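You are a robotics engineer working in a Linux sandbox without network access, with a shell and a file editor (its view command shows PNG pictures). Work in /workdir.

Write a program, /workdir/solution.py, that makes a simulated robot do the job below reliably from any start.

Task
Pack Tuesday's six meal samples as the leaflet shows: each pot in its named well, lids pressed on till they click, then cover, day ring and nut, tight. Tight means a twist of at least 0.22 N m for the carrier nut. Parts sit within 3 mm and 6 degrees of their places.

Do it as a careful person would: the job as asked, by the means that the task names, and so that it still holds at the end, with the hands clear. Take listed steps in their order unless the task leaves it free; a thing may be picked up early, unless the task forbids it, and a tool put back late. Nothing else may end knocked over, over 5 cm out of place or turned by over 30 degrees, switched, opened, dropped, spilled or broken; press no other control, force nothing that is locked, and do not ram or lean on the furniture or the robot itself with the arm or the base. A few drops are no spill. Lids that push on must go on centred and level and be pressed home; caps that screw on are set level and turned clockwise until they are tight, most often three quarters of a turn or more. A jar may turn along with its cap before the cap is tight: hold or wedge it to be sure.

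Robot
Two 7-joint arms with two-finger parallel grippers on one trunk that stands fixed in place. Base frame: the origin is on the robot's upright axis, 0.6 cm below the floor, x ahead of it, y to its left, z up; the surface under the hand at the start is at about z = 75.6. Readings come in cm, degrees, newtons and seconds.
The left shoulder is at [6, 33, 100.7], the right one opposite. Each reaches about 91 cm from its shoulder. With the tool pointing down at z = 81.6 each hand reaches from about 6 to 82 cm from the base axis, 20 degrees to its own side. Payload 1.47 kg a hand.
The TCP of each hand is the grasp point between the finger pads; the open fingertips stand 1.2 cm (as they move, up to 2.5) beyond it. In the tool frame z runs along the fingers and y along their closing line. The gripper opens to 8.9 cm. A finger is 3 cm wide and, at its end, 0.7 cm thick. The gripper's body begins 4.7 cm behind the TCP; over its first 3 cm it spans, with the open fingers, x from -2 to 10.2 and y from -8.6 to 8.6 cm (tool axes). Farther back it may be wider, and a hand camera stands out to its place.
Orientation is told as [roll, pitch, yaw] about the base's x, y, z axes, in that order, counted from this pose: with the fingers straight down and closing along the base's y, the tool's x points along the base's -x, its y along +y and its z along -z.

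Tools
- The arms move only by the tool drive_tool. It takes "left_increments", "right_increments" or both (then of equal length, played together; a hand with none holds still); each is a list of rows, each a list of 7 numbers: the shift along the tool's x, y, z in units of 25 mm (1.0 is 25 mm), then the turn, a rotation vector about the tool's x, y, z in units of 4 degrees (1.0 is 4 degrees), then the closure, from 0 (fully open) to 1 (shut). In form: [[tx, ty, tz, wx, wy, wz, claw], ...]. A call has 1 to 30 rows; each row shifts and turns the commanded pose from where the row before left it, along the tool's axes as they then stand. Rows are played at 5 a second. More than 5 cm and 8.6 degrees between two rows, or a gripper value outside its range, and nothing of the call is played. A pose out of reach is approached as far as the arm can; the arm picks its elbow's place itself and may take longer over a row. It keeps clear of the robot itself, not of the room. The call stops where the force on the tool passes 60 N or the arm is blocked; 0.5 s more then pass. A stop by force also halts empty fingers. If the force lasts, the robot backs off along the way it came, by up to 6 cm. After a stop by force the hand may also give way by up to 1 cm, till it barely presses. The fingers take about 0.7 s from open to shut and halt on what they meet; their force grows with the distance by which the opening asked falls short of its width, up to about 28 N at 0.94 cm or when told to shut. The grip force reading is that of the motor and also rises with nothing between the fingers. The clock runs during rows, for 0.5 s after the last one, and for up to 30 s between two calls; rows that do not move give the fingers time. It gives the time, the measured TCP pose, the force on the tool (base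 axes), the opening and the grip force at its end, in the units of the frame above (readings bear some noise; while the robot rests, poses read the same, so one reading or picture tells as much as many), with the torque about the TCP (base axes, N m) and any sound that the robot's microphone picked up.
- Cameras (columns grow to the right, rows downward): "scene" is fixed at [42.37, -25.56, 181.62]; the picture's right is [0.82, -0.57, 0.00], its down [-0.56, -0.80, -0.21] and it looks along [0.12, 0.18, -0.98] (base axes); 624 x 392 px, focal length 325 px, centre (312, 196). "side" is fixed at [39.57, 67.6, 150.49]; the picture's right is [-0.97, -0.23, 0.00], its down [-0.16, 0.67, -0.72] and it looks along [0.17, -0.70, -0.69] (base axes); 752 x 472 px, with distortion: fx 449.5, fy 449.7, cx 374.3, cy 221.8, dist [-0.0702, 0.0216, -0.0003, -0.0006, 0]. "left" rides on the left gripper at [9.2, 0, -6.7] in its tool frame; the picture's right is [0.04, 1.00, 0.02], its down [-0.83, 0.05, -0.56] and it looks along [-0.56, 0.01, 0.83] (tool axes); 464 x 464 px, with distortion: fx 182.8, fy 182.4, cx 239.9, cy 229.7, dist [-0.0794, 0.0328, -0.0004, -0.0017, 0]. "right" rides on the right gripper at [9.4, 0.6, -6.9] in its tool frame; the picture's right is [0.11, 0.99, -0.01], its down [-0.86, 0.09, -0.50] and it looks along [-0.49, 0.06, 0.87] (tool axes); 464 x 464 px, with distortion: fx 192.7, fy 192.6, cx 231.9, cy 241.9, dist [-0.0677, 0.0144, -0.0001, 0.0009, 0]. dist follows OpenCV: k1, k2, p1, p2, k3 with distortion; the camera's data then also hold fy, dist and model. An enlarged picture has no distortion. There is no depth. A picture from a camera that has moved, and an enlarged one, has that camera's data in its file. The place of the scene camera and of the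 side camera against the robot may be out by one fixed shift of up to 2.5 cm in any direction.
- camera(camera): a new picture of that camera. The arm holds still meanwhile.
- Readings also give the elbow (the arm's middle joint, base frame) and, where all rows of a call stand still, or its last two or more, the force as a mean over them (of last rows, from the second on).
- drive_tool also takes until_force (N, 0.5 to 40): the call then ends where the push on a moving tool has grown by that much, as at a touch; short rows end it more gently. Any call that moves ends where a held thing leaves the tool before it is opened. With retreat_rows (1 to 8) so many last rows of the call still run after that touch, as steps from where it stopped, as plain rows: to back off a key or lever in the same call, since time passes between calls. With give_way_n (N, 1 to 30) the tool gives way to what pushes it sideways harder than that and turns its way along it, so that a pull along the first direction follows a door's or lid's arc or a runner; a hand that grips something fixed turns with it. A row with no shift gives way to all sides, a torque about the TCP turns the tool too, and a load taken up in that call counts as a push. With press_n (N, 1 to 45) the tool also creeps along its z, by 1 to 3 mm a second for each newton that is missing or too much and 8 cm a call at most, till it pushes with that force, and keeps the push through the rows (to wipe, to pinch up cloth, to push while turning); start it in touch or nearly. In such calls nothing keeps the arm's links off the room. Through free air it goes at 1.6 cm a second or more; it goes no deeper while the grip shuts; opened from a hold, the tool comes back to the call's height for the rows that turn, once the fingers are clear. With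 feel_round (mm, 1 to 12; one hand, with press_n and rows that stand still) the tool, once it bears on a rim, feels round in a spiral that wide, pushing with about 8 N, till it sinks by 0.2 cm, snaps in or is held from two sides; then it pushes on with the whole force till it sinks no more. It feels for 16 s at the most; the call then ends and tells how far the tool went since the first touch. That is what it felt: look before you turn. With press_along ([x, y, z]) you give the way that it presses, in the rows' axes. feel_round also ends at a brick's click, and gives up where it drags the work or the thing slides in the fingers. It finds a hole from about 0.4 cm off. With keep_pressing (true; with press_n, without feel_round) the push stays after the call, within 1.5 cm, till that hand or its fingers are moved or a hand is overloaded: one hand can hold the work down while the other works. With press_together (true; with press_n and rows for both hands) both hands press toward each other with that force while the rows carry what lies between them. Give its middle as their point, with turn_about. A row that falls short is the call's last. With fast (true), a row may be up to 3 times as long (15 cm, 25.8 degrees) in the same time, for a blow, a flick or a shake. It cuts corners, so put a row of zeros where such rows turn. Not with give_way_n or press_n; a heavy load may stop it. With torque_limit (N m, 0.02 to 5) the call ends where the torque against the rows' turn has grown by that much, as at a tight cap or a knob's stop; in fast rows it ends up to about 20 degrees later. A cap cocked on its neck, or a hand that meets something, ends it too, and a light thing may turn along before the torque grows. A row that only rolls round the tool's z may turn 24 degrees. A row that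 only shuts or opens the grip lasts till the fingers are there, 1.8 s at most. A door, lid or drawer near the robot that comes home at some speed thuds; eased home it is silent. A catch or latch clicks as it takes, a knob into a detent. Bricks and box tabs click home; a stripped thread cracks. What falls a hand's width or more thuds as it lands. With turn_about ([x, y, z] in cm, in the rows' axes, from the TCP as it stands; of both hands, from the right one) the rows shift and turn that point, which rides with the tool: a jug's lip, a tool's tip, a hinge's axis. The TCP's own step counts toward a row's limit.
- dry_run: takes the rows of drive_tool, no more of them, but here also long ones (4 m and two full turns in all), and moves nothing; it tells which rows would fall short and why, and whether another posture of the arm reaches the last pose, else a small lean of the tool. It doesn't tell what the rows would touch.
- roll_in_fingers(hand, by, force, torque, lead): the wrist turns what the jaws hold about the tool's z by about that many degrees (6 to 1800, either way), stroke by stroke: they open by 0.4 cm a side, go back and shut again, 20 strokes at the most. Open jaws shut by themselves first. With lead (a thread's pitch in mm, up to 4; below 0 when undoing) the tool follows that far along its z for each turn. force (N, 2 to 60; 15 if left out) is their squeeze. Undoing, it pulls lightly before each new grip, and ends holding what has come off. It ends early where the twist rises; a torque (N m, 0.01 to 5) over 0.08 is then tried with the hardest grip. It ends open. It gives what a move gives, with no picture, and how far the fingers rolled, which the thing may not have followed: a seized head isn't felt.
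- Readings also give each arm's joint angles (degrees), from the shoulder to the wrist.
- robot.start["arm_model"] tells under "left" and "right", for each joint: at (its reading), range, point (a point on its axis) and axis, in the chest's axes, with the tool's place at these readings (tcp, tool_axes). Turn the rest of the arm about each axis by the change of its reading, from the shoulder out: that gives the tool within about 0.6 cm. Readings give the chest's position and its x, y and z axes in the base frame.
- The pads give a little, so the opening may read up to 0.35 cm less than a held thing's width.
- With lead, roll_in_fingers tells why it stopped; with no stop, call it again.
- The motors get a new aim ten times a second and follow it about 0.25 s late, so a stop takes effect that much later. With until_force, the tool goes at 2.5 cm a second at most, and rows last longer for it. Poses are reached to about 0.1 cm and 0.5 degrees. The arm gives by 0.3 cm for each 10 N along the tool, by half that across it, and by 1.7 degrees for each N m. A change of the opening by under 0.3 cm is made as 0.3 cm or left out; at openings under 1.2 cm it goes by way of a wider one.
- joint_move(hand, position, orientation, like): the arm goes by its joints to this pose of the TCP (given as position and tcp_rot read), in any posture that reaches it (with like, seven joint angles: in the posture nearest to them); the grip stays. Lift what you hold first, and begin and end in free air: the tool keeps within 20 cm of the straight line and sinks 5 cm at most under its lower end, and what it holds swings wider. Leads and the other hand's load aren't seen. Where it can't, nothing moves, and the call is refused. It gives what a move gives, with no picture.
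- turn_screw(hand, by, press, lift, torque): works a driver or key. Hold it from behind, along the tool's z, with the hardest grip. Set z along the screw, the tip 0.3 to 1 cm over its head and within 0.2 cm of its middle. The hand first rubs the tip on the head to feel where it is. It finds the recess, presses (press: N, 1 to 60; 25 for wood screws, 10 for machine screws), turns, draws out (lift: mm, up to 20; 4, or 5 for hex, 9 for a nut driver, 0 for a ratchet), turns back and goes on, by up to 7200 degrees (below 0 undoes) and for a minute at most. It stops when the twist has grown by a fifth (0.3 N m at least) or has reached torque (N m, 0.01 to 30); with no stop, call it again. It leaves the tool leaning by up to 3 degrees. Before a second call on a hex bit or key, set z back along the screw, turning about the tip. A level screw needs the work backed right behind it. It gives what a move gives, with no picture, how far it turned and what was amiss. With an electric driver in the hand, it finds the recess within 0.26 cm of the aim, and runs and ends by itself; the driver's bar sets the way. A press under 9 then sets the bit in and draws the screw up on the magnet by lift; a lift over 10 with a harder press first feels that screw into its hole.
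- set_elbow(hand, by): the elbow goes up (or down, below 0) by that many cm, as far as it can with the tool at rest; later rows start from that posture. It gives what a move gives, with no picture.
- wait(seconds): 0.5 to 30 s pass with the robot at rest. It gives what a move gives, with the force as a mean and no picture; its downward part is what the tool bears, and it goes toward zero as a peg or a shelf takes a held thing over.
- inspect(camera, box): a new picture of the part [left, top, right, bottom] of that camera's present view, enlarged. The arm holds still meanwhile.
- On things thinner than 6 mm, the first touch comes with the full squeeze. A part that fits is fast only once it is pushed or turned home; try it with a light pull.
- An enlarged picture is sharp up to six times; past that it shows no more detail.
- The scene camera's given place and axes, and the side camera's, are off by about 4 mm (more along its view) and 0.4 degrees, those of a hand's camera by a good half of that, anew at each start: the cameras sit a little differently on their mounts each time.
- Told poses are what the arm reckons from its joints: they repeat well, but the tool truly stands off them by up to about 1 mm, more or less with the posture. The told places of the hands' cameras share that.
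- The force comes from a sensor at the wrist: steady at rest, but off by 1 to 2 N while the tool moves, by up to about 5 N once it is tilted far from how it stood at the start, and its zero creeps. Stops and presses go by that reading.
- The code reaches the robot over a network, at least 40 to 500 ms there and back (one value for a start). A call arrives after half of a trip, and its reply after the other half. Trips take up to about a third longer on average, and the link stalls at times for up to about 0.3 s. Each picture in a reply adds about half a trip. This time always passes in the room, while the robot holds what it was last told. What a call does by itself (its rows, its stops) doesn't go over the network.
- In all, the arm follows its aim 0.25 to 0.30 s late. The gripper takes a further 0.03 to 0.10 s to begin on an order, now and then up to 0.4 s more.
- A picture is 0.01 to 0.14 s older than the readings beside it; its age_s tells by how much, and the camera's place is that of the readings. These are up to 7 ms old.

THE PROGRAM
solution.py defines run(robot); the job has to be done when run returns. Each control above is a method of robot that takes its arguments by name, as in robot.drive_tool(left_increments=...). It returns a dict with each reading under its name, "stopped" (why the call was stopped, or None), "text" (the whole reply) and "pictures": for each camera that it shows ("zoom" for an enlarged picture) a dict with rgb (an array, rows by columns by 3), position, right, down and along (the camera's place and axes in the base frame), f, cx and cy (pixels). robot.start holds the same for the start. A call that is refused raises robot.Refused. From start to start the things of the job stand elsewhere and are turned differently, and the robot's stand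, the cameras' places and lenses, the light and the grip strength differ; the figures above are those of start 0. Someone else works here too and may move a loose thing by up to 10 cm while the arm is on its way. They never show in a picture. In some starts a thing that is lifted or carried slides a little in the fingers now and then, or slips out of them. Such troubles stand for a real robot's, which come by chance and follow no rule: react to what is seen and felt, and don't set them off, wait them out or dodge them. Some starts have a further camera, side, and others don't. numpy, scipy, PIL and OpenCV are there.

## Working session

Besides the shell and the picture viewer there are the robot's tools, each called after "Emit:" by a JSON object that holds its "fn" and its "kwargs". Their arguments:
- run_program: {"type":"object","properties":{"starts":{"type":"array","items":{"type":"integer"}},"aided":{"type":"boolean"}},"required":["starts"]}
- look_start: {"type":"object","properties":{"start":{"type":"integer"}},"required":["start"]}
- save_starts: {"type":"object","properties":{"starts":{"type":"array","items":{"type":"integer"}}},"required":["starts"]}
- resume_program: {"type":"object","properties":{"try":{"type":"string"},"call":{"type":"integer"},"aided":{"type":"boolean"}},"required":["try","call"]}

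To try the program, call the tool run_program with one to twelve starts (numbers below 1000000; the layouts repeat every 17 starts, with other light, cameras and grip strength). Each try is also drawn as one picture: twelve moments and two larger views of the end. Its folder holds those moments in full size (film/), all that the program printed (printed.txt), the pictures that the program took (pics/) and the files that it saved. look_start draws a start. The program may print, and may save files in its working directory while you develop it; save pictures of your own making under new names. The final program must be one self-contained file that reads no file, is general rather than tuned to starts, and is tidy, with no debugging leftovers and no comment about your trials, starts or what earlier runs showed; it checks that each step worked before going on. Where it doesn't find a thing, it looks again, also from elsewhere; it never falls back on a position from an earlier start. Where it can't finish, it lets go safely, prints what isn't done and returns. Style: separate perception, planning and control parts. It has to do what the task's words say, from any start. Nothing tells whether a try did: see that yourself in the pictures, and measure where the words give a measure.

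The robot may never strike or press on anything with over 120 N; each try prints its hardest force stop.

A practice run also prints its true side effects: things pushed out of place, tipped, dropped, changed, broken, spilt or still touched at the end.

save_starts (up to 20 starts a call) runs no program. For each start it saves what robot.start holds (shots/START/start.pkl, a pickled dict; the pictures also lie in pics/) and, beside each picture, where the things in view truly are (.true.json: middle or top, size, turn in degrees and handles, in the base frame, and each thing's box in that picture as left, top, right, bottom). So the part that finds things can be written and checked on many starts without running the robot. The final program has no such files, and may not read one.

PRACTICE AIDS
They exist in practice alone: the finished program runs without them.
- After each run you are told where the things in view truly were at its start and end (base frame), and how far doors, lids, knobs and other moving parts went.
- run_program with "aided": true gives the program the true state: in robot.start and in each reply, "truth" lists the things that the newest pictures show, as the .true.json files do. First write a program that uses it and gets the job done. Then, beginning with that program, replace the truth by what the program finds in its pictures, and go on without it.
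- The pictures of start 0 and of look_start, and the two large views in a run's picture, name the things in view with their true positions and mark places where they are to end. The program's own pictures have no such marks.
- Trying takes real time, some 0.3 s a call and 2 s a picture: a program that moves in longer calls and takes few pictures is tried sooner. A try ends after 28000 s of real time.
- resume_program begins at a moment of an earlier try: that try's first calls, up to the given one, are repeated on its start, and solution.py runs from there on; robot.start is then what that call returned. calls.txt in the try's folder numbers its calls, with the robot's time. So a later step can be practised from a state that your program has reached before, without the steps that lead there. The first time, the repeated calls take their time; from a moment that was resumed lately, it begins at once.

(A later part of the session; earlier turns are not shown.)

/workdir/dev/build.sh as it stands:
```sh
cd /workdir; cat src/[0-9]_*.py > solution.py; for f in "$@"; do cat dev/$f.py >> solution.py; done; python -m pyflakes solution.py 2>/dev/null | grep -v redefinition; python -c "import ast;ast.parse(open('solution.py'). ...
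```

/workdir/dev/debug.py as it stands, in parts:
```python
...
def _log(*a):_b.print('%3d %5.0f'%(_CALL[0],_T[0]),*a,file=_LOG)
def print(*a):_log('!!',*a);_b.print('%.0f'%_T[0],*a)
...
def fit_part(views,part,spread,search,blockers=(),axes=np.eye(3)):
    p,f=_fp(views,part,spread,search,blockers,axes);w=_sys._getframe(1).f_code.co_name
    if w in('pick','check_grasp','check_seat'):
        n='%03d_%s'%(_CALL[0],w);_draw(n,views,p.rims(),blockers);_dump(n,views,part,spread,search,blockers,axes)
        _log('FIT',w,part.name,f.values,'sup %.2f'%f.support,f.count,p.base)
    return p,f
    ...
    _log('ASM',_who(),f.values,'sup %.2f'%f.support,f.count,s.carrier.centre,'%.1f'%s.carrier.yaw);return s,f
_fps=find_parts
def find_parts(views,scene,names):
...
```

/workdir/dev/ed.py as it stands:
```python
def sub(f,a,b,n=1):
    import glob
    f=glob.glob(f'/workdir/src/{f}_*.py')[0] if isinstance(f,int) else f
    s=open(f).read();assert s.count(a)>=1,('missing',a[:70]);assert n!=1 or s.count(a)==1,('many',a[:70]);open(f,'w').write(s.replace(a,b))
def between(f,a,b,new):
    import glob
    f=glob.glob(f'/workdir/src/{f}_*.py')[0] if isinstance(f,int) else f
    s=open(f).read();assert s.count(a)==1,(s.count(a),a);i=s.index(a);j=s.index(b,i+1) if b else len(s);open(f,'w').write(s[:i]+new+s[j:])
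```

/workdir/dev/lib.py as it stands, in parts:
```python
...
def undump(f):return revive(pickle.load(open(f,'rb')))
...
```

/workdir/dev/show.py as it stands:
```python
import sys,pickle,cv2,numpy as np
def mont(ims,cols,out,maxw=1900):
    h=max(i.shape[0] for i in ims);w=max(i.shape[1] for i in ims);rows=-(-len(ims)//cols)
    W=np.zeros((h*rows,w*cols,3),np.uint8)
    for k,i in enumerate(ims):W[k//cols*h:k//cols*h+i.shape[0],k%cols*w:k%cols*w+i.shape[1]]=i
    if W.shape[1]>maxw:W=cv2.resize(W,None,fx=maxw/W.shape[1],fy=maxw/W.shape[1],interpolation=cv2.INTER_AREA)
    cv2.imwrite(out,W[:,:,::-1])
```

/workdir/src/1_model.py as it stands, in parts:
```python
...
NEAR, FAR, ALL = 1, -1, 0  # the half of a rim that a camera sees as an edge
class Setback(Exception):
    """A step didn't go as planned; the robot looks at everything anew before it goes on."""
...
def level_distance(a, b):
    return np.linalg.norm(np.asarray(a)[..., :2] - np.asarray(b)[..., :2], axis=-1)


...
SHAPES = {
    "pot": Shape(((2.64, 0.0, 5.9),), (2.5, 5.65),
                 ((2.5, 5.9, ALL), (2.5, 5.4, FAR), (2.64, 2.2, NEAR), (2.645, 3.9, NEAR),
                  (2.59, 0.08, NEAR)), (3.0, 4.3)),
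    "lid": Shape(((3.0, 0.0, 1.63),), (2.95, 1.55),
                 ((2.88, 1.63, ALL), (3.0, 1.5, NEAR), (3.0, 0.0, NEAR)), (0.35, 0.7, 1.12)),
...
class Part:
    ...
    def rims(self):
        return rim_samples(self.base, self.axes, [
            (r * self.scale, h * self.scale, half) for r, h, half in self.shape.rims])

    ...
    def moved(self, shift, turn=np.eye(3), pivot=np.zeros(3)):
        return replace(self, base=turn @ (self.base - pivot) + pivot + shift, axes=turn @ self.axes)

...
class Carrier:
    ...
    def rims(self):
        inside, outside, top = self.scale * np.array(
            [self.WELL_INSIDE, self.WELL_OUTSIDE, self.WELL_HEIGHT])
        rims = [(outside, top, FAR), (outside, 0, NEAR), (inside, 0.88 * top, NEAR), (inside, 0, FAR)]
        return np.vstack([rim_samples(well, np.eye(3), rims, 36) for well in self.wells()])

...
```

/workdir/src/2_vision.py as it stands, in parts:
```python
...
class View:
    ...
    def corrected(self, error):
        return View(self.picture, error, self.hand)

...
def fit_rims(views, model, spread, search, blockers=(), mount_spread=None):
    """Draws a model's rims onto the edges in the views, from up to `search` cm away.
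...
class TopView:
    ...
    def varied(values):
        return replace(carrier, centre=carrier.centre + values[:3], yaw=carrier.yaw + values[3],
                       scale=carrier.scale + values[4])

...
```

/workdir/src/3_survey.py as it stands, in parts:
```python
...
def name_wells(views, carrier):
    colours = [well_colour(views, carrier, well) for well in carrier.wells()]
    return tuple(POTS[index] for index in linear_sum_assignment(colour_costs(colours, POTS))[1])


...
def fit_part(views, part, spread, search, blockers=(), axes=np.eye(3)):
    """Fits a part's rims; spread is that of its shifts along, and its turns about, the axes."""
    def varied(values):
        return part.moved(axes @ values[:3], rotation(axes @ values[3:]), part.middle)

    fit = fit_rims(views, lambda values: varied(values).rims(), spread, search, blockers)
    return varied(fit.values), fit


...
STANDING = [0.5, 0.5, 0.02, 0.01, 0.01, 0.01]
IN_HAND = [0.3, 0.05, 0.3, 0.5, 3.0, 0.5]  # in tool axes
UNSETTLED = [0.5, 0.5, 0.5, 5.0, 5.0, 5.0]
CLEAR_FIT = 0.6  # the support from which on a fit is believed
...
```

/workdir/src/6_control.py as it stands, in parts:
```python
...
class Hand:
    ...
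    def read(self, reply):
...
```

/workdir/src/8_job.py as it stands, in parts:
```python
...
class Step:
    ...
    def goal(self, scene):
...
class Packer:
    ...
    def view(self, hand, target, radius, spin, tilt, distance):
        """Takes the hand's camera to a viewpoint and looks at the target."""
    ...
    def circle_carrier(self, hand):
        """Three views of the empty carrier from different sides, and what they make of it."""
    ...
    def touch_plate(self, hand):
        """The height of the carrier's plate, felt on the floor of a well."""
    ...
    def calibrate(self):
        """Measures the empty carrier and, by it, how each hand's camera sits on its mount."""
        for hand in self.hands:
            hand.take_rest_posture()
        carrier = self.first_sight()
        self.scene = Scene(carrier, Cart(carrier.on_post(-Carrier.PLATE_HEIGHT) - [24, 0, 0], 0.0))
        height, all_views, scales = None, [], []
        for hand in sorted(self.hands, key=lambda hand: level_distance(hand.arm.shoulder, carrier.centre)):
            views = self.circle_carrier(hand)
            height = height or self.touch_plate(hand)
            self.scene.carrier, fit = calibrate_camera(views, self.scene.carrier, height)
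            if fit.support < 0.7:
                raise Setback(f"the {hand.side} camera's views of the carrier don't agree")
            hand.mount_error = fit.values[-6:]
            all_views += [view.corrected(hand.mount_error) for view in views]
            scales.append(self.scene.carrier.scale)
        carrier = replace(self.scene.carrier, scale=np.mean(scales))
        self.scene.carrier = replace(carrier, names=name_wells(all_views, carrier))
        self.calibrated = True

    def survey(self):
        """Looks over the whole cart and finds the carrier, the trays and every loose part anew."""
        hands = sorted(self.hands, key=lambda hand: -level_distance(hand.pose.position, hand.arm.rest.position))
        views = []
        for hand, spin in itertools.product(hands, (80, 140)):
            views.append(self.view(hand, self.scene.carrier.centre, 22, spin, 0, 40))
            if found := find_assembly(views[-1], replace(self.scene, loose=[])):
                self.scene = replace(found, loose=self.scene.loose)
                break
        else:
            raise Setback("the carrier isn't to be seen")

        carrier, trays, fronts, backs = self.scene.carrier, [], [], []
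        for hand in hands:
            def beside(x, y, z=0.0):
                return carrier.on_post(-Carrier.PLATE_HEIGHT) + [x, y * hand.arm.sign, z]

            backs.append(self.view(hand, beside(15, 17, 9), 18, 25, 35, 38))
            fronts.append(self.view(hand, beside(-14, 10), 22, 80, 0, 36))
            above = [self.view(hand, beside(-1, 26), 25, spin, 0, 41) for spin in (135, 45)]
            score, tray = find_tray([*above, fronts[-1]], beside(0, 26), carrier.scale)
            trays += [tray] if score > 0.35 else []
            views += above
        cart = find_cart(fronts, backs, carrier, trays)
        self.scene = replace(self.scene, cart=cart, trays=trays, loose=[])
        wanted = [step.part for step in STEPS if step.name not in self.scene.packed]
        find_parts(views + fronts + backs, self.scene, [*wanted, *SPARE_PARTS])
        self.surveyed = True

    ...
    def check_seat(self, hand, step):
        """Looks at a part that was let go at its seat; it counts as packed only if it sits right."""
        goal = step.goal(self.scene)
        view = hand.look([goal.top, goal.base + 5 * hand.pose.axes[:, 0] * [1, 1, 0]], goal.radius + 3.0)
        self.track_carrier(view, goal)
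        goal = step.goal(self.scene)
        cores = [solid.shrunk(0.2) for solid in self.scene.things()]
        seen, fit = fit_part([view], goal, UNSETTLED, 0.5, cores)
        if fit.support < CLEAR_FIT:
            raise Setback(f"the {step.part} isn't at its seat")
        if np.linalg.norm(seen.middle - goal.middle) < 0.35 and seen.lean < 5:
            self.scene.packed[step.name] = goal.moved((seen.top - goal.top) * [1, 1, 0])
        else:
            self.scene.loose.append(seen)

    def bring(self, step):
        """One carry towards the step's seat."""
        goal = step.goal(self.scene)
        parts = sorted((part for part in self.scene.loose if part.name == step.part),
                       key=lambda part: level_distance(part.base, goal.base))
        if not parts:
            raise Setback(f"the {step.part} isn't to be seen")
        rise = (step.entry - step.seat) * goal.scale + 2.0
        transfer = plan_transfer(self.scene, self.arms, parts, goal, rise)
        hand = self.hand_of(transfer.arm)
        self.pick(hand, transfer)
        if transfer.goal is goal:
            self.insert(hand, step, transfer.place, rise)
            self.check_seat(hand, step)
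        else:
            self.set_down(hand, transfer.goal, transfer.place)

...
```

View /workdir/out/a.png

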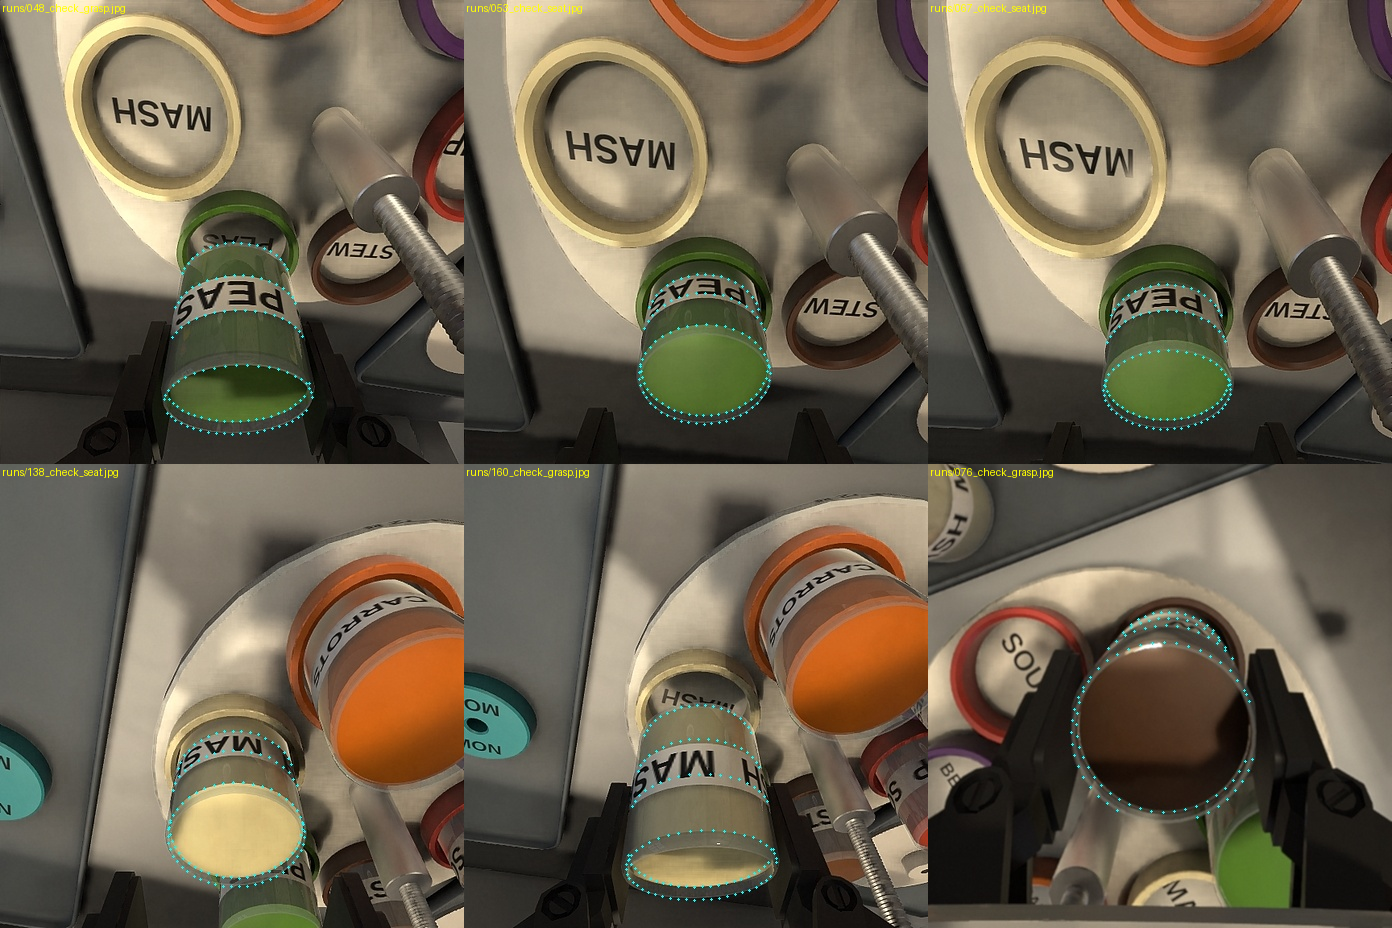

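```bash
cd /workdir && cat > dev/t2.py <<'E'
from lib import *
base=SHAPES['pot']
V={'old':base.rims,
 'all':((2.5,5.9,ALL),(2.5,5.4,ALL),*base.rims[2:]),
 'far':((2.5,5.9,FAR),(2.5,5.4,ALL),*base.rims[2:]),
 'farfar':((2.5,5.9,FAR),(2.5,5.4,FAR),*base.rims[2:]),
}
for f in sorted(glob.glob('runs/010_start21/*_check_*.pkl')):
    a=undump(f);o=[]
    for k,r in V.items():
        SHAPES['pot']=replace(base,rims=r)
        p,ft=fit_part(*a);o.append('%s %4.1f %.2f %.2f'%(k,p.lean,np.linalg.norm(ft.values[:3]),ft.support))
    print(f[-19:],a[1].name[:4],' | '.join(o))
E
python dev/t2.py
```

```text
048_check_grasp.pkl peas old  0.2 0.08 0.94 | all  0.4 0.08 0.89 | far  0.7 0.05 0.92 | farfar  0.2 0.08 0.95
/053_check_seat.pkl peas old  5.9 0.15 0.90 | all  1.3 0.04 0.92 | far  0.8 0.04 0.95 | farfar  0.5 0.02 0.98
061_check_grasp.pkl peas old  4.7 0.08 0.94 | all  4.7 0.08 0.88 | far  5.2 0.10 0.90 | farfar  5.0 0.09 0.93
/067_check_seat.pkl peas old  0.7 0.03 0.92 | all  0.9 0.04 0.93 | far  0.8 0.05 0.95 | farfar  0.7 0.04 0.95
076_check_grasp.pkl stew old  2.5 0.44 0.91 | all  2.5 0.44 0.88 | far  2.6 0.47 0.87 | farfar  2.1 0.42 0.91
/081_check_seat.pkl stew old  3.0 0.19 0.88 | all  4.4 0.25 0.86 | far  6.6 0.32 0.87 | farfar  3.0 0.12 0.92
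089_check_grasp.pkl soup old  0.4 0.12 0.87 | all  0.4 0.12 0.89 | far  0.4 0.12 0.89 | farfar  0.4 0.10 0.88
/095_check_seat.pkl soup old  0.4 0.08 0.73 | all  1.1 0.10 0.71 | far  0.9 0.11 0.71 | farfar  0.7 0.08 0.70
104_check_grasp.pkl berr old  0.2 0.13 0.95 | all  0.6 0.14 0.85 | far  0.9 0.13 0.91 | farfar  0.2 0.14 0.94
/110_check_seat.pkl berr old  1.4 0.20 0.91 | all  1.9 0.15 0.88 | far  2.4 0.14 0.89 | farfar  1.1 0.19 0.93
119_check_grasp.pkl carr old  0.4 0.13 0.84 | all  0.1 0.13 0.81 | far  3.1 0.15 0.61 | farfar  0.4 0.13 0.82
/124_check_seat.pkl carr old  1.4 0.07 0.82 | all  1.8 0.07 0.81 | far  1.9 0.07 0.79 | farfar  7.0 0.11 0.78
133_check_grasp.pkl mash old  0.5 0.09 0.97 | all  0.5 0.09 0.92 | far  0.5 0.09 0.92 | farfar  0.4 0.09 0.95
/138_check_seat.pkl mash old  5.7 0.07 0.80 | all  0.6 0.03 0.86 | far  0.9 0.02 0.86 | farfar  0.2 0.04 0.84
146_check_grasp.pkl mash old  5.8 0.13 0.91 | all  5.7 0.14 0.89 | far  5.8 0.15 0.91 | farfar  6.0 0.16 0.93
/152_check_seat.pkl mash old  6.2 0.10 0.79 | all  0.4 0.06 0.91 | far  0.7 0.04 0.92 | farfar  0.3 0.06 0.90
160_check_grasp.pkl mash old  0.3 0.14 0.64 | all  5.9 0.17 0.91 | far  6.0 0.19 0.94 | farfar  6.2 0.19 0.95
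164_check_grasp.pkl mash old  0.6 0.08 0.64 | all  0.6 0.08 0.59 | far  6.8 0.31 0.93 | farfar  7.0 0.32 0.95
168_check_grasp.pkl mash old  0.3 0.05 0.61 | all  5.9 0.24 0.89 | far  6.1 0.25 0.90 | farfar  5.1 0.12 0.88
173_check_grasp.pkl mash old  0.5 0.05 0.69 | all  6.3 0.20 0.95 | far  6.5 0.21 0.95 | farfar  6.6 0.22 0.99
206_check_grasp.pkl mash old  0.3 0.11 0.93 | all  0.3 0.10 0.89 | far  0.4 0.10 0.90 | farfar  0.2 0.10 0.95
/212_check_seat.pkl mash old  5.7 0.05 0.80 | all  0.7 0.03 0.85 | far  1.0 0.02 0.85 | farfar  0.5 0.03 0.82
220_check_grasp.pkl mash old  5.0 0.09 0.93 | all  5.0 0.10 0.92 | far  5.1 0.10 0.93 | farfar  5.3 0.11 0.95
/225_check_seat.pkl mash old  5.8 0.22 0.76 | all  0.5 0.03 0.89 | far  0.8 0.05 0.90 | farfar  0.5 0.04 0.88
233_check_grasp.pkl mash old  0.7 0.12 0.67 | all  5.6 0.17 0.91 | far  5.8 0.18 0.93 | farfar  5.2 0.12 0.85
237_check_grasp.pkl mash old  0.3 0.03 0.66 | all  6.2 0.28 0.89 | far  6.3 0.29 0.92 | farfar  6.4 0.30 0.92
241_check_grasp.pkl mash old  0.2 0.06 0.67 | all  6.3 0.30 0.91 | far  6.4 0.31 0.92 | farfar  6.6 0.32 0.93
246_check_grasp.pkl mash old  6.1 0.26 0.99 | all  6.1 0.26 0.93 | far  6.3 0.27 0.92 | farfar  6.4 0.28 0.99
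279_check_grasp.pkl mash old  0.5 0.11 0.93 | all  0.5 0.11 0.90 | far  0.5 0.11 0.89 | farfar  0.3 0.10 0.93
/284_check_seat.pkl mash old  5.7 0.04 0.81 | all  0.6 0.09 0.83 | far  1.0 0.06 0.84 | farfar  0.3 0.09 0.80
292_check_grasp.pkl mash old  0.4 0.13 0.64 | all  6.0 0.19 0.89 | far  6.1 0.21 0.91 | farfar  6.3 0.21 0.93
296_check_grasp.pkl mash old  0.7 0.09 0.60 | all  6.5 0.27 0.88 | far  6.6 0.29 0.90 | farfar  6.8 0.29 0.94
298_check_grasp.pkl mash old  0.7 0.08 0.67 | all  6.7 0.22 0.93 | far  6.9 0.24 0.91 | farfar  7.0 0.24 0.95
332_check_grasp.pkl mash old  0.2 0.09 0.95 | all  0.2 0.08 0.90 | far  0.3 0.08 0.90 | farfar  0.4 0.08 0.97
/337_check_seat.pkl mash old  5.9 0.11 0.84 | all  0.5 0.06 0.88 | far  0.9 0.05 0.89 | farfar  0.4 0.05 0.87
345_check_grasp.pkl mash old  6.1 0.16 0.91 | all  6.0 0.17 0.90 | far  6.1 0.18 0.93 | farfar  6.3 0.18 0.93
/351_check_seat.pkl mash old  5.6 0.18 0.77 | all  0.5 0.02 0.90 | far  0.8 0.03 0.91 | farfar  0.7 0.03 0.90
359_check_grasp.pkl mash old  1.0 0.11 0.64 | all  5.2 0.18 0.92 | far  5.3 0.20 0.92 | farfar  5.2 0.18 0.94
363_check_grasp.pkl mash old  0.3 0.06 0.66 | all  6.5 0.25 0.91 | far  6.6 0.26 0.93 | farfar  6.8 0.27 0.93
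367_check_grasp.pkl mash old  6.3 0.18 0.93 | all  6.3 0.19 0.92 | far  6.4 0.20 0.95 | farfar  6.5 0.20 0.96
/373_check_seat.pkl mash old  6.1 0.17 0.79 | all  0.4 0.03 0.89 | far  0.7 0.04 0.91 | farfar  0.8 0.02 0.91
381_check_grasp.pkl mash old  5.6 0.19 0.89 | all  5.6 0.19 0.88 | far  5.7 0.21 0.92 | farfar  5.9 0.23 0.94
/386_check_seat.pkl mash old  6.1 0.18 0.79 | all  0.4 0.03 0.90 | far  0.7 0.02 0.91 | farfar  0.7 0.02 0.90
394_check_grasp.pkl mash old  5.5 0.15 0.91 | all  5.4 0.16 0.91 | far  5.5 0.17 0.93 | farfar  5.8 0.16 0.94
/400_check_seat.pkl mash old  6.3 0.21 0.77 | all  0.5 0.02 0.89 | far  0.7 0.02 0.91 | farfar  0.8 0.02 0.88
```

```bash
cd /workdir/dev && python - <<'E'
from ed import *
sub(1,"((2.5, 5.9, ALL), (2.5, 5.4, FAR),","((2.5, 5.9, ALL), (2.5, 5.4, ALL),")
sub(3,'''    fit = fit_rims(views, lambda values: varied(values).rims(), spread, search, blockers)
    return varied(fit.values), fit
''','''    fits = [fit_rims(views, lambda values: varied(values).rims(), spread, reach, blockers)
            for reach in {0.2, search}]
    fit = max(fits, key=lambda fit: fit.support)
    return varied(fit.values), fit
''')
sub(3,'''IN_HAND =''','''SEATED = [0.1, 0.1, 0.05, 0.01, 0.01, 0.01]
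IN_HAND =''')
between(8,'''        seen, fit = fit_part([view], goal, UNSETTLED, 0.5, cores)''','''    def bring(''','''        seated, seated_fit = fit_part([view], goal, SEATED, 0.2, cores)
        askew, askew_fit = fit_part([view], goal, UNSETTLED, 0.8, cores)
        if seated_fit.support > max(CLEAR_FIT, askew_fit.support - 0.12):
            self.scene.packed[step.name] = goal.moved((seated.top - goal.top) * [1, 1, 0])
        elif askew_fit.support > CLEAR_FIT:
            self.scene.loose.append(askew)
        else:
            raise Setback(f"the {step.part} isn't at its seat")

''')
between(8,'''        height, all_views, scales = None, [], []''','''    def survey(''','''        height, all_views, carriers = None, [], []
        for hand in sorted(self.hands, key=lambda hand: level_distance(hand.arm.shoulder, carrier.centre)):
            views = self.circle_carrier(hand)
            height = height or self.touch_plate(hand)
            self.scene.carrier, fit = calibrate_camera(views, self.scene.carrier, height)
            carriers.append(self.scene.carrier)
            if (fit.support < 0.78 or np.abs(fit.values[-6:]).max() > 0.9
                    or level_distance(carriers[0].centre, carriers[-1].centre) > 0.6):
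                raise Setback("the views of the carrier don't agree")
            hand.mount_error = fit.values[-6:]
            all_views += [view.corrected(hand.mount_error) for view in views]
        carrier = replace(carriers[-1], scale=np.mean([carrier.scale for carrier in carriers]))
        self.scene.carrier = replace(carrier, names=name_wells(all_views, carrier))
        self.calibrated = True

''')
s=open('debug.py').read()
s=s.replace("_fps=find_parts","""_cc=calibrate_camera
def calibrate_camera(*a):
    c,f=_cc(*a);_log('CAL',c.centre,'%.1f %.3f'%(c.yaw,c.scale),f.values[-6:],'sup %.2f'%f.support);return c,f
_fps=find_parts""").replace("n='%03d_%s'%(_CALL[0],w);","n='%03d_%s%s'%(_CALL[0],w,'_free' if spread is UNSETTLED else '');")
open('debug.py','w').write(s)
E
cd .. && bash dev/build.sh debug; cat > dev/L.sh <<'E'
# usage: L.sh run start pattern [from] [to]
awk -v a=${4:-0} -v b=${5:-99999} '$1>=a && $1<=b' /workdir/runs/$(printf %03d $1)_start$2/log.txt | grep -E "$3" | sed -E 's/ q \[[^]]*\]//; s/ +/ /g; s/\[ /[/g; s/ \]/]/g; s/stopped in row ([0-9]+) \((left|right) hand\): the force on the tool changed.*/TOUCH \1/' | cut -c1-${W:-170}
E
```

```text
(no output)
```

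Emit:
{"fn": "run_program", "kwargs": {"starts": [19,21,23,25], "aided": true}}

```text
start 19: the program ran to its end; ended at 496 s after 275 calls; force stops 0; side effects: none; picture: runs/011_start19/film.png
truly, at the start (base frame, cm): sample carrier middle [46.7, 13.0, 81.5], turned -84.0 degrees; soup sample pot middle [48.5, 37.5, 78.8], turned -133.0 degrees; stew sample pot middle [50.1, 29.4, 78.8], turned -177.0 degrees; peas sample pot middle [48.9, -5.0, 78.8], turned -18.0 degrees; mash sample pot middle [49.5, -20.7, 78.8], turned 52.0 degrees; carrots sample pot middle [47.3, -12.8, 78.8], turned 156.0 degrees; berries sample pot middle [49.3, 47.4, 78.8], turned -23.0 degrees; carrier cover middle [59.7, 35.2, 77.0], turned 96.0 degrees; tuesday ring middle [57.7, -12.2, 76.7], turned -157.0 degrees; sample lid middle [39.7, 31.9, 76.9], turned -86.0 degrees; sample lid middle [41.3, 45.5, 76.9], turned 152.0 degrees; sample lid middle [39.3, 38.8, 76.9], turned 86.0 degrees; sample lid middle [41.1, -21.3, 76.9], turned 88.0 degrees; sample lid middle [40.5, -3.9, 76.9], turned 38.0 degrees; sample lid middle [39.9, -13.8, 76.9], turned -179.0 degrees; carrier nut middle [61.0, -6.2, 77.0], turned 141.0 degrees
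truly, at the end (base frame, cm): sample carrier middle [46.8, 13.0, 81.5], turned -84.0 degrees; soup sample pot middle [46.1, 19.8, 79.5], turned -97.0 degrees; stew sample pot middle [52.3, 16.9, 79.5], turned 171.0 degrees; peas sample pot middle [52.9, 10.3, 79.5], turned -6.0 degrees; mash sample pot middle [48.4, -6.6, 78.8], turned 40.0 degrees; carrots sample pot middle [41.2, 9.1, 79.5], turned -174.0 degrees; berries sample pot middle [40.6, 15.7, 79.5], turned -83.0 degrees; carrier cover middle [59.7, 35.2, 77.0], turned 96.0 degrees; tuesday ring middle [57.7, -12.2, 76.7], turned -157.0 degrees; sample lid middle [39.7, 31.9, 76.9], turned -86.0 degrees; sample lid middle [41.3, 45.5, 76.9], turned 152.0 degrees; sample lid middle [39.3, 38.8, 76.9], turned 86.0 degrees; sample lid middle [41.1, -21.3, 76.9], turned 88.0 degrees; sample lid middle [40.5, -3.9, 76.9], turned 38.0 degrees; sample lid middle [39.9, -13.8, 76.9], turned -179.0 degrees; carrier nut middle [61.0, -6.2, 77.0], turned 141.0 degrees
232 mash: the mash stops 1.2 cm above its seat
314 mash: the mash stops 1.1 cm above its seat
398 mash: the mash stops 1.1 cm above its seat
481 mash: the mash stops 0.9 cm above its seat
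496 Not done: mash, lid on the peas, lid on the stew, lid on the soup, lid on the berries, lid on the carrots, lid on the mash, cover, day ring, nut

start 21: the program ran to its end; ended at 788 s after 368 calls; force stops 0; side effects: none; picture: runs/011_start21/film.png
truly, at the start (base frame, cm): sample carrier middle [64.9, 6.5, 81.2], turned -86.0 degrees; soup sample pot middle [60.9, -21.1, 78.4], turned 126.0 degrees; stew sample pot middle [62.0, -29.9, 78.4], turned 34.0 degrees; peas sample pot middle [64.7, 39.1, 78.4], turned 1.0 degrees; mash sample pot middle [64.5, 22.9, 78.4], turned 118.0 degrees; carrots sample pot middle [62.0, -13.2, 78.4], turned 123.0 degrees; berries sample pot middle [63.8, 31.3, 78.4], turned -74.0 degrees; carrier cover middle [76.4, 27.0, 76.4], turned -47.0 degrees; tuesday ring middle [69.1, -19.2, 76.1], turned -131.0 degrees; sample lid middle [56.3, 26.1, 76.3], turned -68.0 degrees; sample lid middle [55.9, 41.2, 76.3], turned -159.0 degrees; sample lid middle [55.7, 33.9, 76.3], turned -178.0 degrees; sample lid middle [53.6, -29.3, 76.3], turned 57.0 degrees; sample lid middle [50.6, -10.0, 76.3], turned 106.0 degrees; sample lid middle [51.5, -19.1, 76.3], turned -11.0 degrees; carrier nut middle [77.0, -18.0, 76.4], turned -104.0 degrees
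truly, at the end (base frame, cm): sample carrier middle [65.0, 6.5, 81.2], turned -87.0 degrees; soup sample pot middle [64.5, 13.8, 79.1], turned 179.0 degrees; stew sample pot middle [71.0, 10.6, 79.1], turned -21.0 degrees; peas sample pot middle [71.5, 3.2, 79.1], turned -71.0 degrees; mash sample pot middle [65.3, -0.8, 79.1], turned 76.0 degrees; carrots sample pot middle [58.9, 2.5, 79.1], turned 92.0 degrees; berries sample pot middle [58.6, 9.6, 79.1], turned -111.0 degrees; carrier cover middle [64.9, 6.5, 83.6], turned -24.0 degrees; tuesday ring middle [64.9, 6.5, 85.2], turned -65.0 degrees; sample lid middle [71.0, 10.6, 81.7], turned -15.0 degrees; sample lid middle [65.3, -0.8, 81.7], turned 40.0 degrees; sample lid middle [64.5, 13.8, 81.7], turned 63.0 degrees; sample lid middle [58.9, 2.5, 81.7], turned 88.0 degrees; sample lid middle [71.5, 3.2, 81.7], turned -20.0 degrees; sample lid middle [58.6, 9.6, 81.7], turned 42.0 degrees; carrier nut middle [65.0, 6.5, 86.8], turned 81.0 degrees
788 All is packed and the nut is tight.

start 23: the program ran to its end; ended at 481 s after 234 calls; force stops 0; side effects: none; picture: runs/011_start23/film.png
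truly, at the start (base frame, cm): sample carrier middle [55.7, 1.1, 81.4], turned -93.0 degrees; soup sample pot middle [52.5, 36.6, 78.5], turned -12.0 degrees; stew sample pot middle [52.3, -14.2, 78.5], turned 152.0 degrees; peas sample pot middle [51.1, 27.0, 78.5], turned -106.0 degrees; mash sample pot middle [49.5, -34.0, 78.5], turned 177.0 degrees; carrots sample pot middle [51.4, 17.5, 78.5], turned 15.0 degrees; berries sample pot middle [50.4, -26.0, 78.5], turned -63.0 degrees; carrier cover middle [66.0, 25.6, 76.5], turned 108.0 degrees; tuesday ring middle [59.1, -25.0, 76.1], turned -69.0 degrees; sample lid middle [43.4, 20.3, 76.3], turned -48.0 degrees; sample lid middle [43.4, 35.1, 76.3], turned -146.0 degrees; sample lid middle [42.6, 27.8, 76.3], turned -100.0 degrees; sample lid middle [40.4, -32.9, 76.3], turned -127.0 degrees; sample lid middle [44.3, -14.8, 76.3], turned 152.0 degrees; sample lid middle [40.9, -22.6, 76.3], turned -34.0 degrees; carrier nut middle [66.5, -21.4, 76.5], turned -81.0 degrees
truly, at the end (base frame, cm): sample carrier middle [55.7, 1.1, 81.4], turned -93.0 degrees; soup sample pot middle [56.1, 8.4, 79.2], turned 31.0 degrees; stew sample pot middle [62.2, 4.3, 79.2], turned -179.0 degrees; peas sample pot middle [61.7, -2.9, 79.2], turned -160.0 degrees; mash sample pot middle [55.2, -6.3, 79.2], turned -136.0 degrees; carrots sample pot middle [49.1, -2.3, 79.2], turned 10.0 degrees; berries sample pot middle [49.5, 5.2, 79.2], turned -21.0 degrees; carrier cover middle [66.0, 25.6, 76.5], turned 108.0 degrees; tuesday ring middle [59.1, -25.0, 76.1], turned -69.0 degrees; sample lid middle [43.4, 20.3, 76.3], turned -48.0 degrees; sample lid middle [43.4, 35.1, 76.3], turned -146.0 degrees; sample lid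 middle [42.6, 27.8, 76.3], turned -100.0 degrees; sample lid middle [40.4, -32.9, 76.3], turned -127.0 degrees; sample lid middle [61.7, -2.9, 81.9], turned 136.0 degrees; sample lid middle [40.9, -22.6, 76.3], turned -34.0 degrees; carrier nut middle [66.5, -21.4, 76.5], turned -81.0 degrees
93 peas: the peas isn't where it was
330 lid on the stew: the right hand has no clear way
370 lid on the stew: the right hand has no clear way
430 lid on the stew: the right hand has no clear way
469 lid on the stew: the right hand has no clear way
481 Not done: lid on the stew, lid on the soup, lid on the berries, lid on the carrots, lid on the mash, cover, day ring, nut

start 25: the program ran to its end; ended at 447 s after 236 calls; force stops 0; side effects: none; picture: runs/011_start25/film.png
truly, at the start (base frame, cm): sample carrier middle [54.3, 4.3, 80.9], turned 4.0 degrees; soup sample pot middle [48.5, 36.3, 78.1], turned 146.0 degrees; stew sample pot middle [48.6, -27.8, 78.1], turned -5.0 degrees; peas sample pot middle [50.8, -20.0, 78.1], turned 119.0 degrees; mash sample pot middle [50.7, 19.4, 78.1], turned 12.0 degrees; carrots sample pot middle [47.9, 27.9, 78.1], turned 118.0 degrees; berries sample pot middle [50.0, -11.6, 78.1], turned -7.0 degrees; carrier cover middle [60.7, 29.4, 76.1], turned -103.0 degrees; tuesday ring middle [57.8, -22.1, 75.8], turned -158.0 degrees; sample lid middle [39.4, 20.1, 76.0], turned 4.0 degrees; sample lid middle [38.6, 39.6, 76.0], turned 154.0 degrees; sample lid middle [38.8, 30.5, 76.0], turned -27.0 degrees; sample lid middle [38.4, -29.7, 76.0], turned -89.0 degrees; sample lid middle [40.6, -10.4, 76.0], turned 130.0 degrees; sample lid middle [38.1, -21.7, 76.0], turned 58.0 degrees; carrier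 nut middle [64.8, -19.0, 76.1], turned -82.0 degrees
truly, at the end (base frame, cm): sample carrier middle [54.3, 4.3, 80.9], turned 4.0 degrees; soup sample pot middle [47.1, 3.8, 78.9], turned 114.0 degrees; stew sample pot middle [50.1, 10.4, 78.9], turned 38.0 degrees; peas sample pot middle [57.4, 10.9, 78.9], turned 118.0 degrees; mash sample pot middle [61.7, 4.7, 78.9], turned 72.0 degrees; carrots sample pot middle [58.3, -1.7, 78.9], turned 66.0 degrees; berries sample pot middle [51.2, -2.2, 78.9], turned -13.0 degrees; carrier cover middle [60.7, 29.4, 76.1], turned -103.0 degrees; tuesday ring middle [57.8, -22.1, 75.8], turned -158.0 degrees; sample lid middle [57.4, 10.9, 81.5], turned 37.0 degrees; sample lid middle [38.6, 39.6, 76.0], turned 154.0 degrees; sample lid middle [38.8, 30.5, 76.0], turned -27.0 degrees; sample lid middle [38.4, -29.7, 76.0], turned -89.0 degrees; sample lid middle [50.1, 10.4, 81.5], turned 94.0 degrees; sample lid middle [38.1, -21.7, 76.0], turned 58.0 degrees; carrier nut middle [64.8, -19.0, 76.1], turned -82.0 degrees
299 lid on the soup: the left hand has no clear way
344 lid on the soup: the left hand has no clear way
391 lid on the soup: the left hand has no clear way
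433 lid on the soup: the left hand has no clear way
447 Not done: lid on the soup, lid on the berries, lid on the carrots, lid on the mash, cover, day ring, nut
```

```bash
cd /workdir && grep -n STEP runs/011_start21/log.txt | cut -c1-60 | tr '\n' ';'; echo; bash dev/L.sh 11 21 . 126 175; echo ...; tail -62 runs/011_start21/log.txt | sed -E 's/ q \[[^]]*\]//; s/ +/ /g' | cut -c1-170
```

```text
3:  2     0 STEP peas;49: 54   109 STEP stew;69: 69   140 STEP soup;87: 82   165 STEP berries;106: 96   192 STEP carrots;126:111   218 STEP mash;146:126   246 STEP lid on the peas;173:148   284 STEP lid on the stew;198:168   314 STEP lid on the soup;224:189   346 STEP lid on the berries;249:209   376 STEP lid on the carrots;274:229   407 STEP lid on the mash;303:253   456 STEP cover;322:267   484 STEP day ring;342:282   511 STEP nut;
126 246 ASM track_carrier<check_seat [-0.02 -0.01 0.01 0.12] sup 0.77 301 [64.92 6.5 76.19] 33.6
126 246 FIT check_seat mash [-0.06 -0.09 0.05 0. -0. -0.] sup 0.86 134 [65.32 -0.85 76.24]
126 246 FIT check_seat mash [-0.05 -0.08 0.05 0.3 -0.42 -0.01] sup 0.87 134 [65.35 -0.83 76.24]
126 246 STEP lid on the peas
126 246 PLAN lid left cost 3.4 tilt 10 spins 176 30 [50.75 -10.05 75.5] [71.46 3.22 81.07] True
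127 253 l travel<pick [50.67 -10.09 81.79] F [0.3 -0.2 0.4] Tz 0.01 w 6.75
128 253 FIT pick lid [-0.09 -0.01 -0.02 -0. -0. 0.] sup 0.87 86 [50.66 -10.06 75.47]
129 255 l feel<pick [50.63 -10.04 80.28] F [0.7 -0.1 -0.1] Tz 0.0 w 6.75
130 257 l feel<pick [50.65 -10.04 78.48] F [0.6 0.3 0.3] Tz 0.03 w 6.75
131 258 l set_fingers<grip [50.66 -10.05 78.49] F [0.8 0.3 0.3] Tz 0.03 w 6.01
132 259 l shift<pick [50.61 -10.03 81.75] F [0.7 0.1 0.3] Tz 0.0 w 6.01
133 266 l travel<insert [71.51 3.32 87.13] F [0.2 0. 0.8] Tz 0.01 w 6.01
134 266 FIT check_grasp lid [-0.05 0.03 0.01 0.05 -0.16 -0.01] sup 0.91 85 [71.55 3.35 84.11]
134 266 ASM track_carrier<insert [0.04 0.01 0.01 -0.02] sup 0.78 481 [64.96 6.51 76.19] 33.6
135 267 l feel<lower [71.43 3.21 85.72] F [0.7 0. 0.5] Tz 0.0 w 6.01
136 270 l feel<lower [71.55 3.16 84.09] F [-0.3 0.4 4.3] Tz 0.0 w 6.01
137 271 l shift<release [71.47 3.18 84.11] F [0.3 0.1 3.] Tz 0.01 w 6.01
138 272 l set_fingers<let_go [71.46 3.18 84.01] F [0.4 -0.5 0.5] Tz 0.02 w 6.86
139 273 l shift<release [71.46 3.1 87.38] F [0.8 -0.2 0.5] Tz 0.0 w 6.86
140 273 ASM track_carrier<check_seat [-0.02 -0.02 -0. 0.01] sup 0.76 440 [64.95 6.49 76.19] 33.6
140 273 FIT check_seat lid [-0.03 -0.07 0.02 0. -0. -0.] sup 0.97 86 [71.46 3.14 81.09]
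140 273 FIT check_seat lid [-0.03 -0.07 0.02 0.05 -0.01 -0.] sup 0.97 86 [71.46 3.14 81.09]
141 275 l travel<press_lid [72.38 2.98 87.24] F [0.4 0. 0.4] Tz -0.02 w 0.0
142 276 l set_fingers<press_lid [72.38 2.98 87.24] F [0.3 0. 0.4] Tz -0.02 w 0.0
143 278 l feel<press_lid [72.52 2.89 85.42] F [0.2 0.1 1.1] Tz -0.01 w 0.0 TOUCH 9
144 279 l shift<push_down [72.47 2.88 85.41] F [1.4 0.2 5.8] Tz -0.02 w 0.0
145 280 l shift<push_down [72.43 2.9 85.39] F [2.4 -0.6 10.7] Tz -0.02 w 0.0
146 282 l shift<push_down [72.43 2.9 85.37] F [1.7 0. 16.7] Tz -0.02 w 0.0
147 283 l shift<push_down [72.43 2.91 85.28] F [3.3 -0.6 20.8] Tz 0.0 w 0.0 heard: snap
148 284 l shift<press_lid [72.55 2.81 87.91] F [0.7 -0.4 0.3] Tz 0.0 w 0.0
148 284 STEP lid on the stew
148 284 PLAN lid left cost 0.7 tilt 10 spins 68 133 [56.33 26.13 75.5] [70.97 10.53 81.07] True
149 289 l travel<pick [56.33 26.11 81.43] F [0.6 0.2 0.6] Tz -0.02 w 6.79
150 289 FIT pick lid [-0.06 0.01 0.01 0. -0. -0.] sup 0.84 84 [56.27 26.13 75.51]
151 290 l feel<pick [56.25 26.14 80.01] F [0.6 0.2 0.5] Tz -0.01 w 6.79
152 292 l feel<pick [56.25 26.11 78.15] F [0.7 -0.1 0.6] Tz -0.02 w 6.79
153 293 l set_fingers<grip [56.26 26.11 78.18] F [0.8 -0.3 1.1] Tz -0.03 w 5.97
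154 294 l shift<pick [56.23 26.05 81.44] F [0.6 -0.2 0.3] Tz -0.01 w 5.97
155 299 l travel<insert [70.99 10.58 86.76] F [0.6 -0.3 0.2] Tz -0.02 w 5.97
156 299 FIT check_grasp lid [-0.08 -0.01 0.21 -0.09 -3.87 -0.02] sup 0.83 78 [70.96 10.68 83.87]
156 299 ASM track_carrier<insert [0.01 -0.01 0.01 -0.08] sup 0.70 380 [64.96 6.47 76.19] 33.5
157 300 l feel<lower [70.95 10.5 85.63] F [0.1 0. 0.7] Tz -0.02 w 5.97
158 303 l feel<lower [71.01 10.63 83.9] F [0.8 -0.4 3.4] Tz -0.04 w 5.97
159 304 l shift<release [71.01 10.64 83.9] F [1. -0.4 3.4] Tz -0.04 w 5.97
160 305 l set_fingers<let_go [71. 10.66 83.81] F [0.4 0.1 0.5] Tz -0.03 w 6.86
161 306 l shift<release [70.97 10.63 87.14] F [0.4 -0.1 0.7] Tz -0.02 w 6.86
162 306 ASM track_carrier<check_seat [-0.04 0.03 0. 0.31] sup 0.73 279 [64.92 6.5 76.19] 33.8
162 306 FIT check_seat lid [0.14 -0.05 0.05 0. 0. -0.] sup 0.94 80 [71.07 10.52 81.12]
162 306 FIT check_seat lid [0.16 -0.06 0.09 0.07 -0.4 0.] sup 0.95 80 [71.09 10.51 81.16]
163 308 l travel<press_lid [71.98 9.44 87.1] F [0.5 -0.2 0.5] Tz -0.01 w 0.0
164 308 l set_fingers<press_lid [71.97 9.4 87.13] F [0.6 0. 0.4] Tz -0.01 w 0.0
165 311 l feel<press_lid [72.02 9.37 85.27] F [0.4 -0.4 1.3] Tz 0.01 w 0.0 TOUCH 10
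166 312 l shift<push_down [71.95 9.33 85.26] F [1.5 -0.2 6.7] Tz 0.0 w 0.0
167 313 l shift<push_down [71.96 9.35 85.14] F [2.3 -0.4 10.6] Tz 0.0 w 0.0 heard: snap
168 314 l shift<press_lid [72.01 9.32 87.67] F [0.6 0. 0.2] Tz 0.0 w 0.0
168 314 STEP lid on the soup
168 314 PLAN lid left cost 1.5 tilt 10 spins 137 36 [55.72 33.9 75.49] [64.4 13.81 81.07] True
169 318 l travel<pick [55.74 33.94 81.44] F [0.7 -0.4 0.7] Tz 0.0 w 6.79
170 318 FIT pick lid [0.02 0.02 -0. -0. -0. -0.] sup 0.80 82 [55.74 33.93 75.49]
171 320 l feel<pick [55.8 33.84 79.96] F [0.7 -0.4 0.5] Tz -0.01 w 6.79
172 322 l feel<pick [55.75 33.99 78.13] F [0.9 -0.3 0.9] Tz -0.01 w 6.79
173 323 l set_fingers<grip [55.77 33.99 78.16] F [0.3 -0.3 0.9] Tz 0.0 w 6.01
174 324 l shift<pick [55.75 33.9 81.53] F [0.8 0. 0.6] Tz -0.02 w 6.01
175 329 l travel<insert [64.37 13.74 86.66] F [0.5 -0.6 0.8] Tz -0.01 w 6.01
...
308 569 l feel<tighten_nut [65. 6.46 89.46] F [ 0.5 -0.3 0.9] Tz -0.01 w 4.76
309 570 l set_fingers<screw [64.96 6.45 89.49] F [-0.6 -2.1 1. ] Tz 0.0 w 3.31
310 576 l screw<tighten_nut [64.92 6.52 89.4 ] F [-3.1 -0.5 4.2] Tz 0.02 w 3.31
311 578 l set_fingers<screw [64.89 6.54 89.42] F [ 0.6 -0.2 0.7] Tz 0.0 w 4.72
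312 583 l travel<screw [65.21 6.5 89.2 ] F [ 0.4 -0.6 0.8] Tz -0.02 w 4.72
313 585 l set_fingers<screw [65.09 6.31 89.24] F [-0.7 -2.6 1. ] Tz -0.03 w 3.28
314 592 l screw<tighten_nut [64.82 6.65 89.16] F [-8.7 1.9 2.9] Tz 0.01 w 3.28
315 593 l set_fingers<screw [64.79 6.66 89.19] F [ 0.9 -0.2 0.5] Tz 0.0 w 4.68
316 599 l travel<screw [65.39 6.67 89.46] F [ 0.2 -0.2 0.5] Tz -0.02 w 4.68
317 600 l set_fingers<screw [65.15 6.3 89.53] F [-3.9 -2.4 2.8] Tz -0.01 w 3.35
318 606 l screw<tighten_nut [64.8 6.7 89.44] F [-11.1 2.4 6.2] Tz -0.01 w 3.35
319 607 l set_fingers<screw [64.77 6.7 89.47] F [ 0.6 -0.5 0.4] Tz -0.01 w 4.76
320 613 l travel<screw [65.5 6.7 89.02] F [ 0.7 -0.4 0.7] Tz 0.0 w 4.76
321 614 l set_fingers<screw [65.27 6.19 89.06] F [-3.2 -3.9 2.4] Tz 0.02 w 3.35
322 620 l screw<tighten_nut [64.74 6.82 88.97] F [-12.1 2.2 4.6] Tz -0.02 w 3.35
323 621 l set_fingers<screw [64.76 6.76 89.01] F [ 0.7 -0.7 0.6] Tz -0.01 w 4.72
324 627 l travel<screw [65.48 6.74 89.26] F [ 0.5 -0.1 0.5] Tz -0.01 w 4.72
325 628 l set_fingers<screw [65.19 6.29 89.33] F [-6.3 -3.9 3.7] Tz 0.0 w 3.31
326 634 l screw<tighten_nut [64.8 6.71 89.26] F [-13.8 1.4 7.5] Tz -0.02 w 3.31
327 636 l set_fingers<screw [64.76 6.71 89.29] F [ 0.5 -0.3 0.7] Tz -0.01 w 4.72
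328 642 l travel<screw [65.64 6.82 88.78] F [ 0.1 -0.4 0.9] Tz -0.01 w 4.72
329 643 l set_fingers<screw [65.3 6.19 88.92] F [-5.5 -4.8 3.8] Tz 0.01 w 3.31
330 650 l screw<tighten_nut [64.8 6.77 88.83] F [-11.1 -1.9 1.9] Tz -0.02 w 3.28
331 651 l set_fingers<screw [64.77 6.76 88.86] F [0.2 0.3 0.9] Tz -0.02 w 4.68
332 656 l travel<screw [65.51 6.88 89.18] F [-1.4 -0.9 0.1] Tz -0.04 w 4.72
333 658 l set_fingers<screw [65.2 6.3 89.31] F [-6.8 -6.6 2.3] Tz 0.0 w 3.28
334 664 l screw<tighten_nut [64.82 6.75 89.24] F [-12.8 -2.3 6.6] Tz -0.03 w 3.28
335 666 l set_fingers<screw [64.79 6.75 89.27] F [ 0.5 -0.1 0.8] Tz 0.0 w 4.68
336 671 l travel<screw [65.57 6.93 88.75] F [-0.3 -1.9 -0.7] Tz -0.01 w 4.72
337 673 l set_fingers<screw [65.14 6.39 88.87] F [-8.9 -5.5 3.6] Tz -0.01 w 3.28
338 680 l screw<tighten_nut [64.9 6.7 88.81] F [-12.9 -2.3 4.4] Tz 0.0 w 3.28
339 682 l set_fingers<screw [64.9 6.75 88.79] F [0.6 0.1 0.5] Tz -0.01 w 4.68
340 687 l travel<screw [65.61 6.9 88.94] F [ 0. -2.2 -0.9] Tz 0.02 w 4.68
341 688 l set_fingers<screw [65.19 6.33 89.09] F [-8.4 -5. 3. ] Tz 0.03 w 3.28
342 694 l screw<tighten_nut [64.88 6.72 89.02] F [-13.7 -1.6 7.1] Tz 0.0 w 3.28
343 695 l set_fingers<screw [64.94 6.7 88.95] F [ 0.8 -0.8 1.1] Tz -0.01 w 4.68
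344 701 l travel<screw [65.6 6.89 88.74] F [-1.2 -1. 0.3] Tz -0.02 w 4.72
345 702 l set_fingers<screw [65.22 6.3 88.88] F [-6.9 -5.2 3.6] Tz -0.01 w 3.24
346 709 l screw<tighten_nut [64.85 6.75 88.81] F [-11.4 -1.4 4.3] Tz -0.01 w 3.24
347 711 l set_fingers<screw [64.92 6.74 88.76] F [ 0.3 -0.3 0.9] Tz -0.01 w 4.68
348 716 l travel<screw [65.59 6.87 88.75] F [-0.1 -0.6 0.7] Tz 0.0 w 4.68
349 717 l set_fingers<screw [65.23 6.35 88.89] F [-7.3 -4.6 3.7] Tz -0.01 w 3.35
350 724 l screw<tighten_nut [64.91 6.74 88.81] F [-11. -0.6 7.7] Tz 0.01 w 3.35
351 726 l set_fingers<screw [64.93 6.71 88.72] F [ 0.3 -0.4 0.9] Tz 0.0 w 4.76
352 731 l travel<screw [65.48 6.82 88.56] F [0.4 0.1 1.1] Tz -0.02 w 4.76
353 732 l set_fingers<screw [65.14 6.41 88.6 ] F [-6.9 -3.2 3.9] Tz -0.02 w 3.28
354 738 l screw<tighten_nut [64.94 6.65 88.55] F [-6.5 -2.6 4.1] Tz 0.0 w 3.28
355 740 l set_fingers<screw [64.92 6.65 88.57] F [ 0.7 -0.3 0.9] Tz -0.01 w 4.68
356 745 l travel<screw [65.55 6.84 88.44] F [ 0.3 -0.4 1.2] Tz 0.0 w 4.68
357 747 l set_fingers<screw [65.23 6.31 88.56] F [-4.1 -4.9 1.9] Tz -0.03 w 3.24
358 753 l screw<tighten_nut [64.88 6.77 88.47] F [-7.9 -1.3 3. ] Tz -0.01 w 3.24
359 755 l set_fingers<screw [64.85 6.77 88.5 ] F [0.6 0. 0.9] Tz -0.01 w 4.76
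360 760 l travel<screw [65.51 6.78 88.44] F [ 0.4 -0.2 0.8] Tz 0.0 w 4.76
361 762 l shift<tighten_nut [65.51 6.8 92. ] F [ 0.3 -0.5 0.7] Tz -0.01 w 4.76
362 765 l travel<tighten_nut [65.11 6.39 92.89] F [0.7 0.1 0.6] Tz -0.01 w 4.76
363 766 r shift<tighten_nut [65.53 -2.99 86.85] F [-0.2 -0.1 0.3] Tz -0.02 w 0.0
364 768 r shift<tighten_nut [65.8 -7.46 92.06] F [0. 0.1 0.1] Tz 0.0 w 0.0
365 776 r travel<rest [ 46.45 -30.13 97.28] F [ 0.1 -0.1 0.3] Tz 0.0 w 0.0
366 780 r travel<rest [ 36.05 -42.12 100.1 ] F [-0.2 -0.3 0.8] Tz -0.02 w 0.0
367 787 l travel<rest [40.18 36.83 99.11] F [ 0.8 -0.4 0.4] Tz 0.0 w 4.76
368 788 l travel<rest [ 36.05 41.92 100.18] F [ 0.7 -0.1 1.3] Tz -0.01 w 4.76
368 788 !! All is packed and the nut is tight.
```

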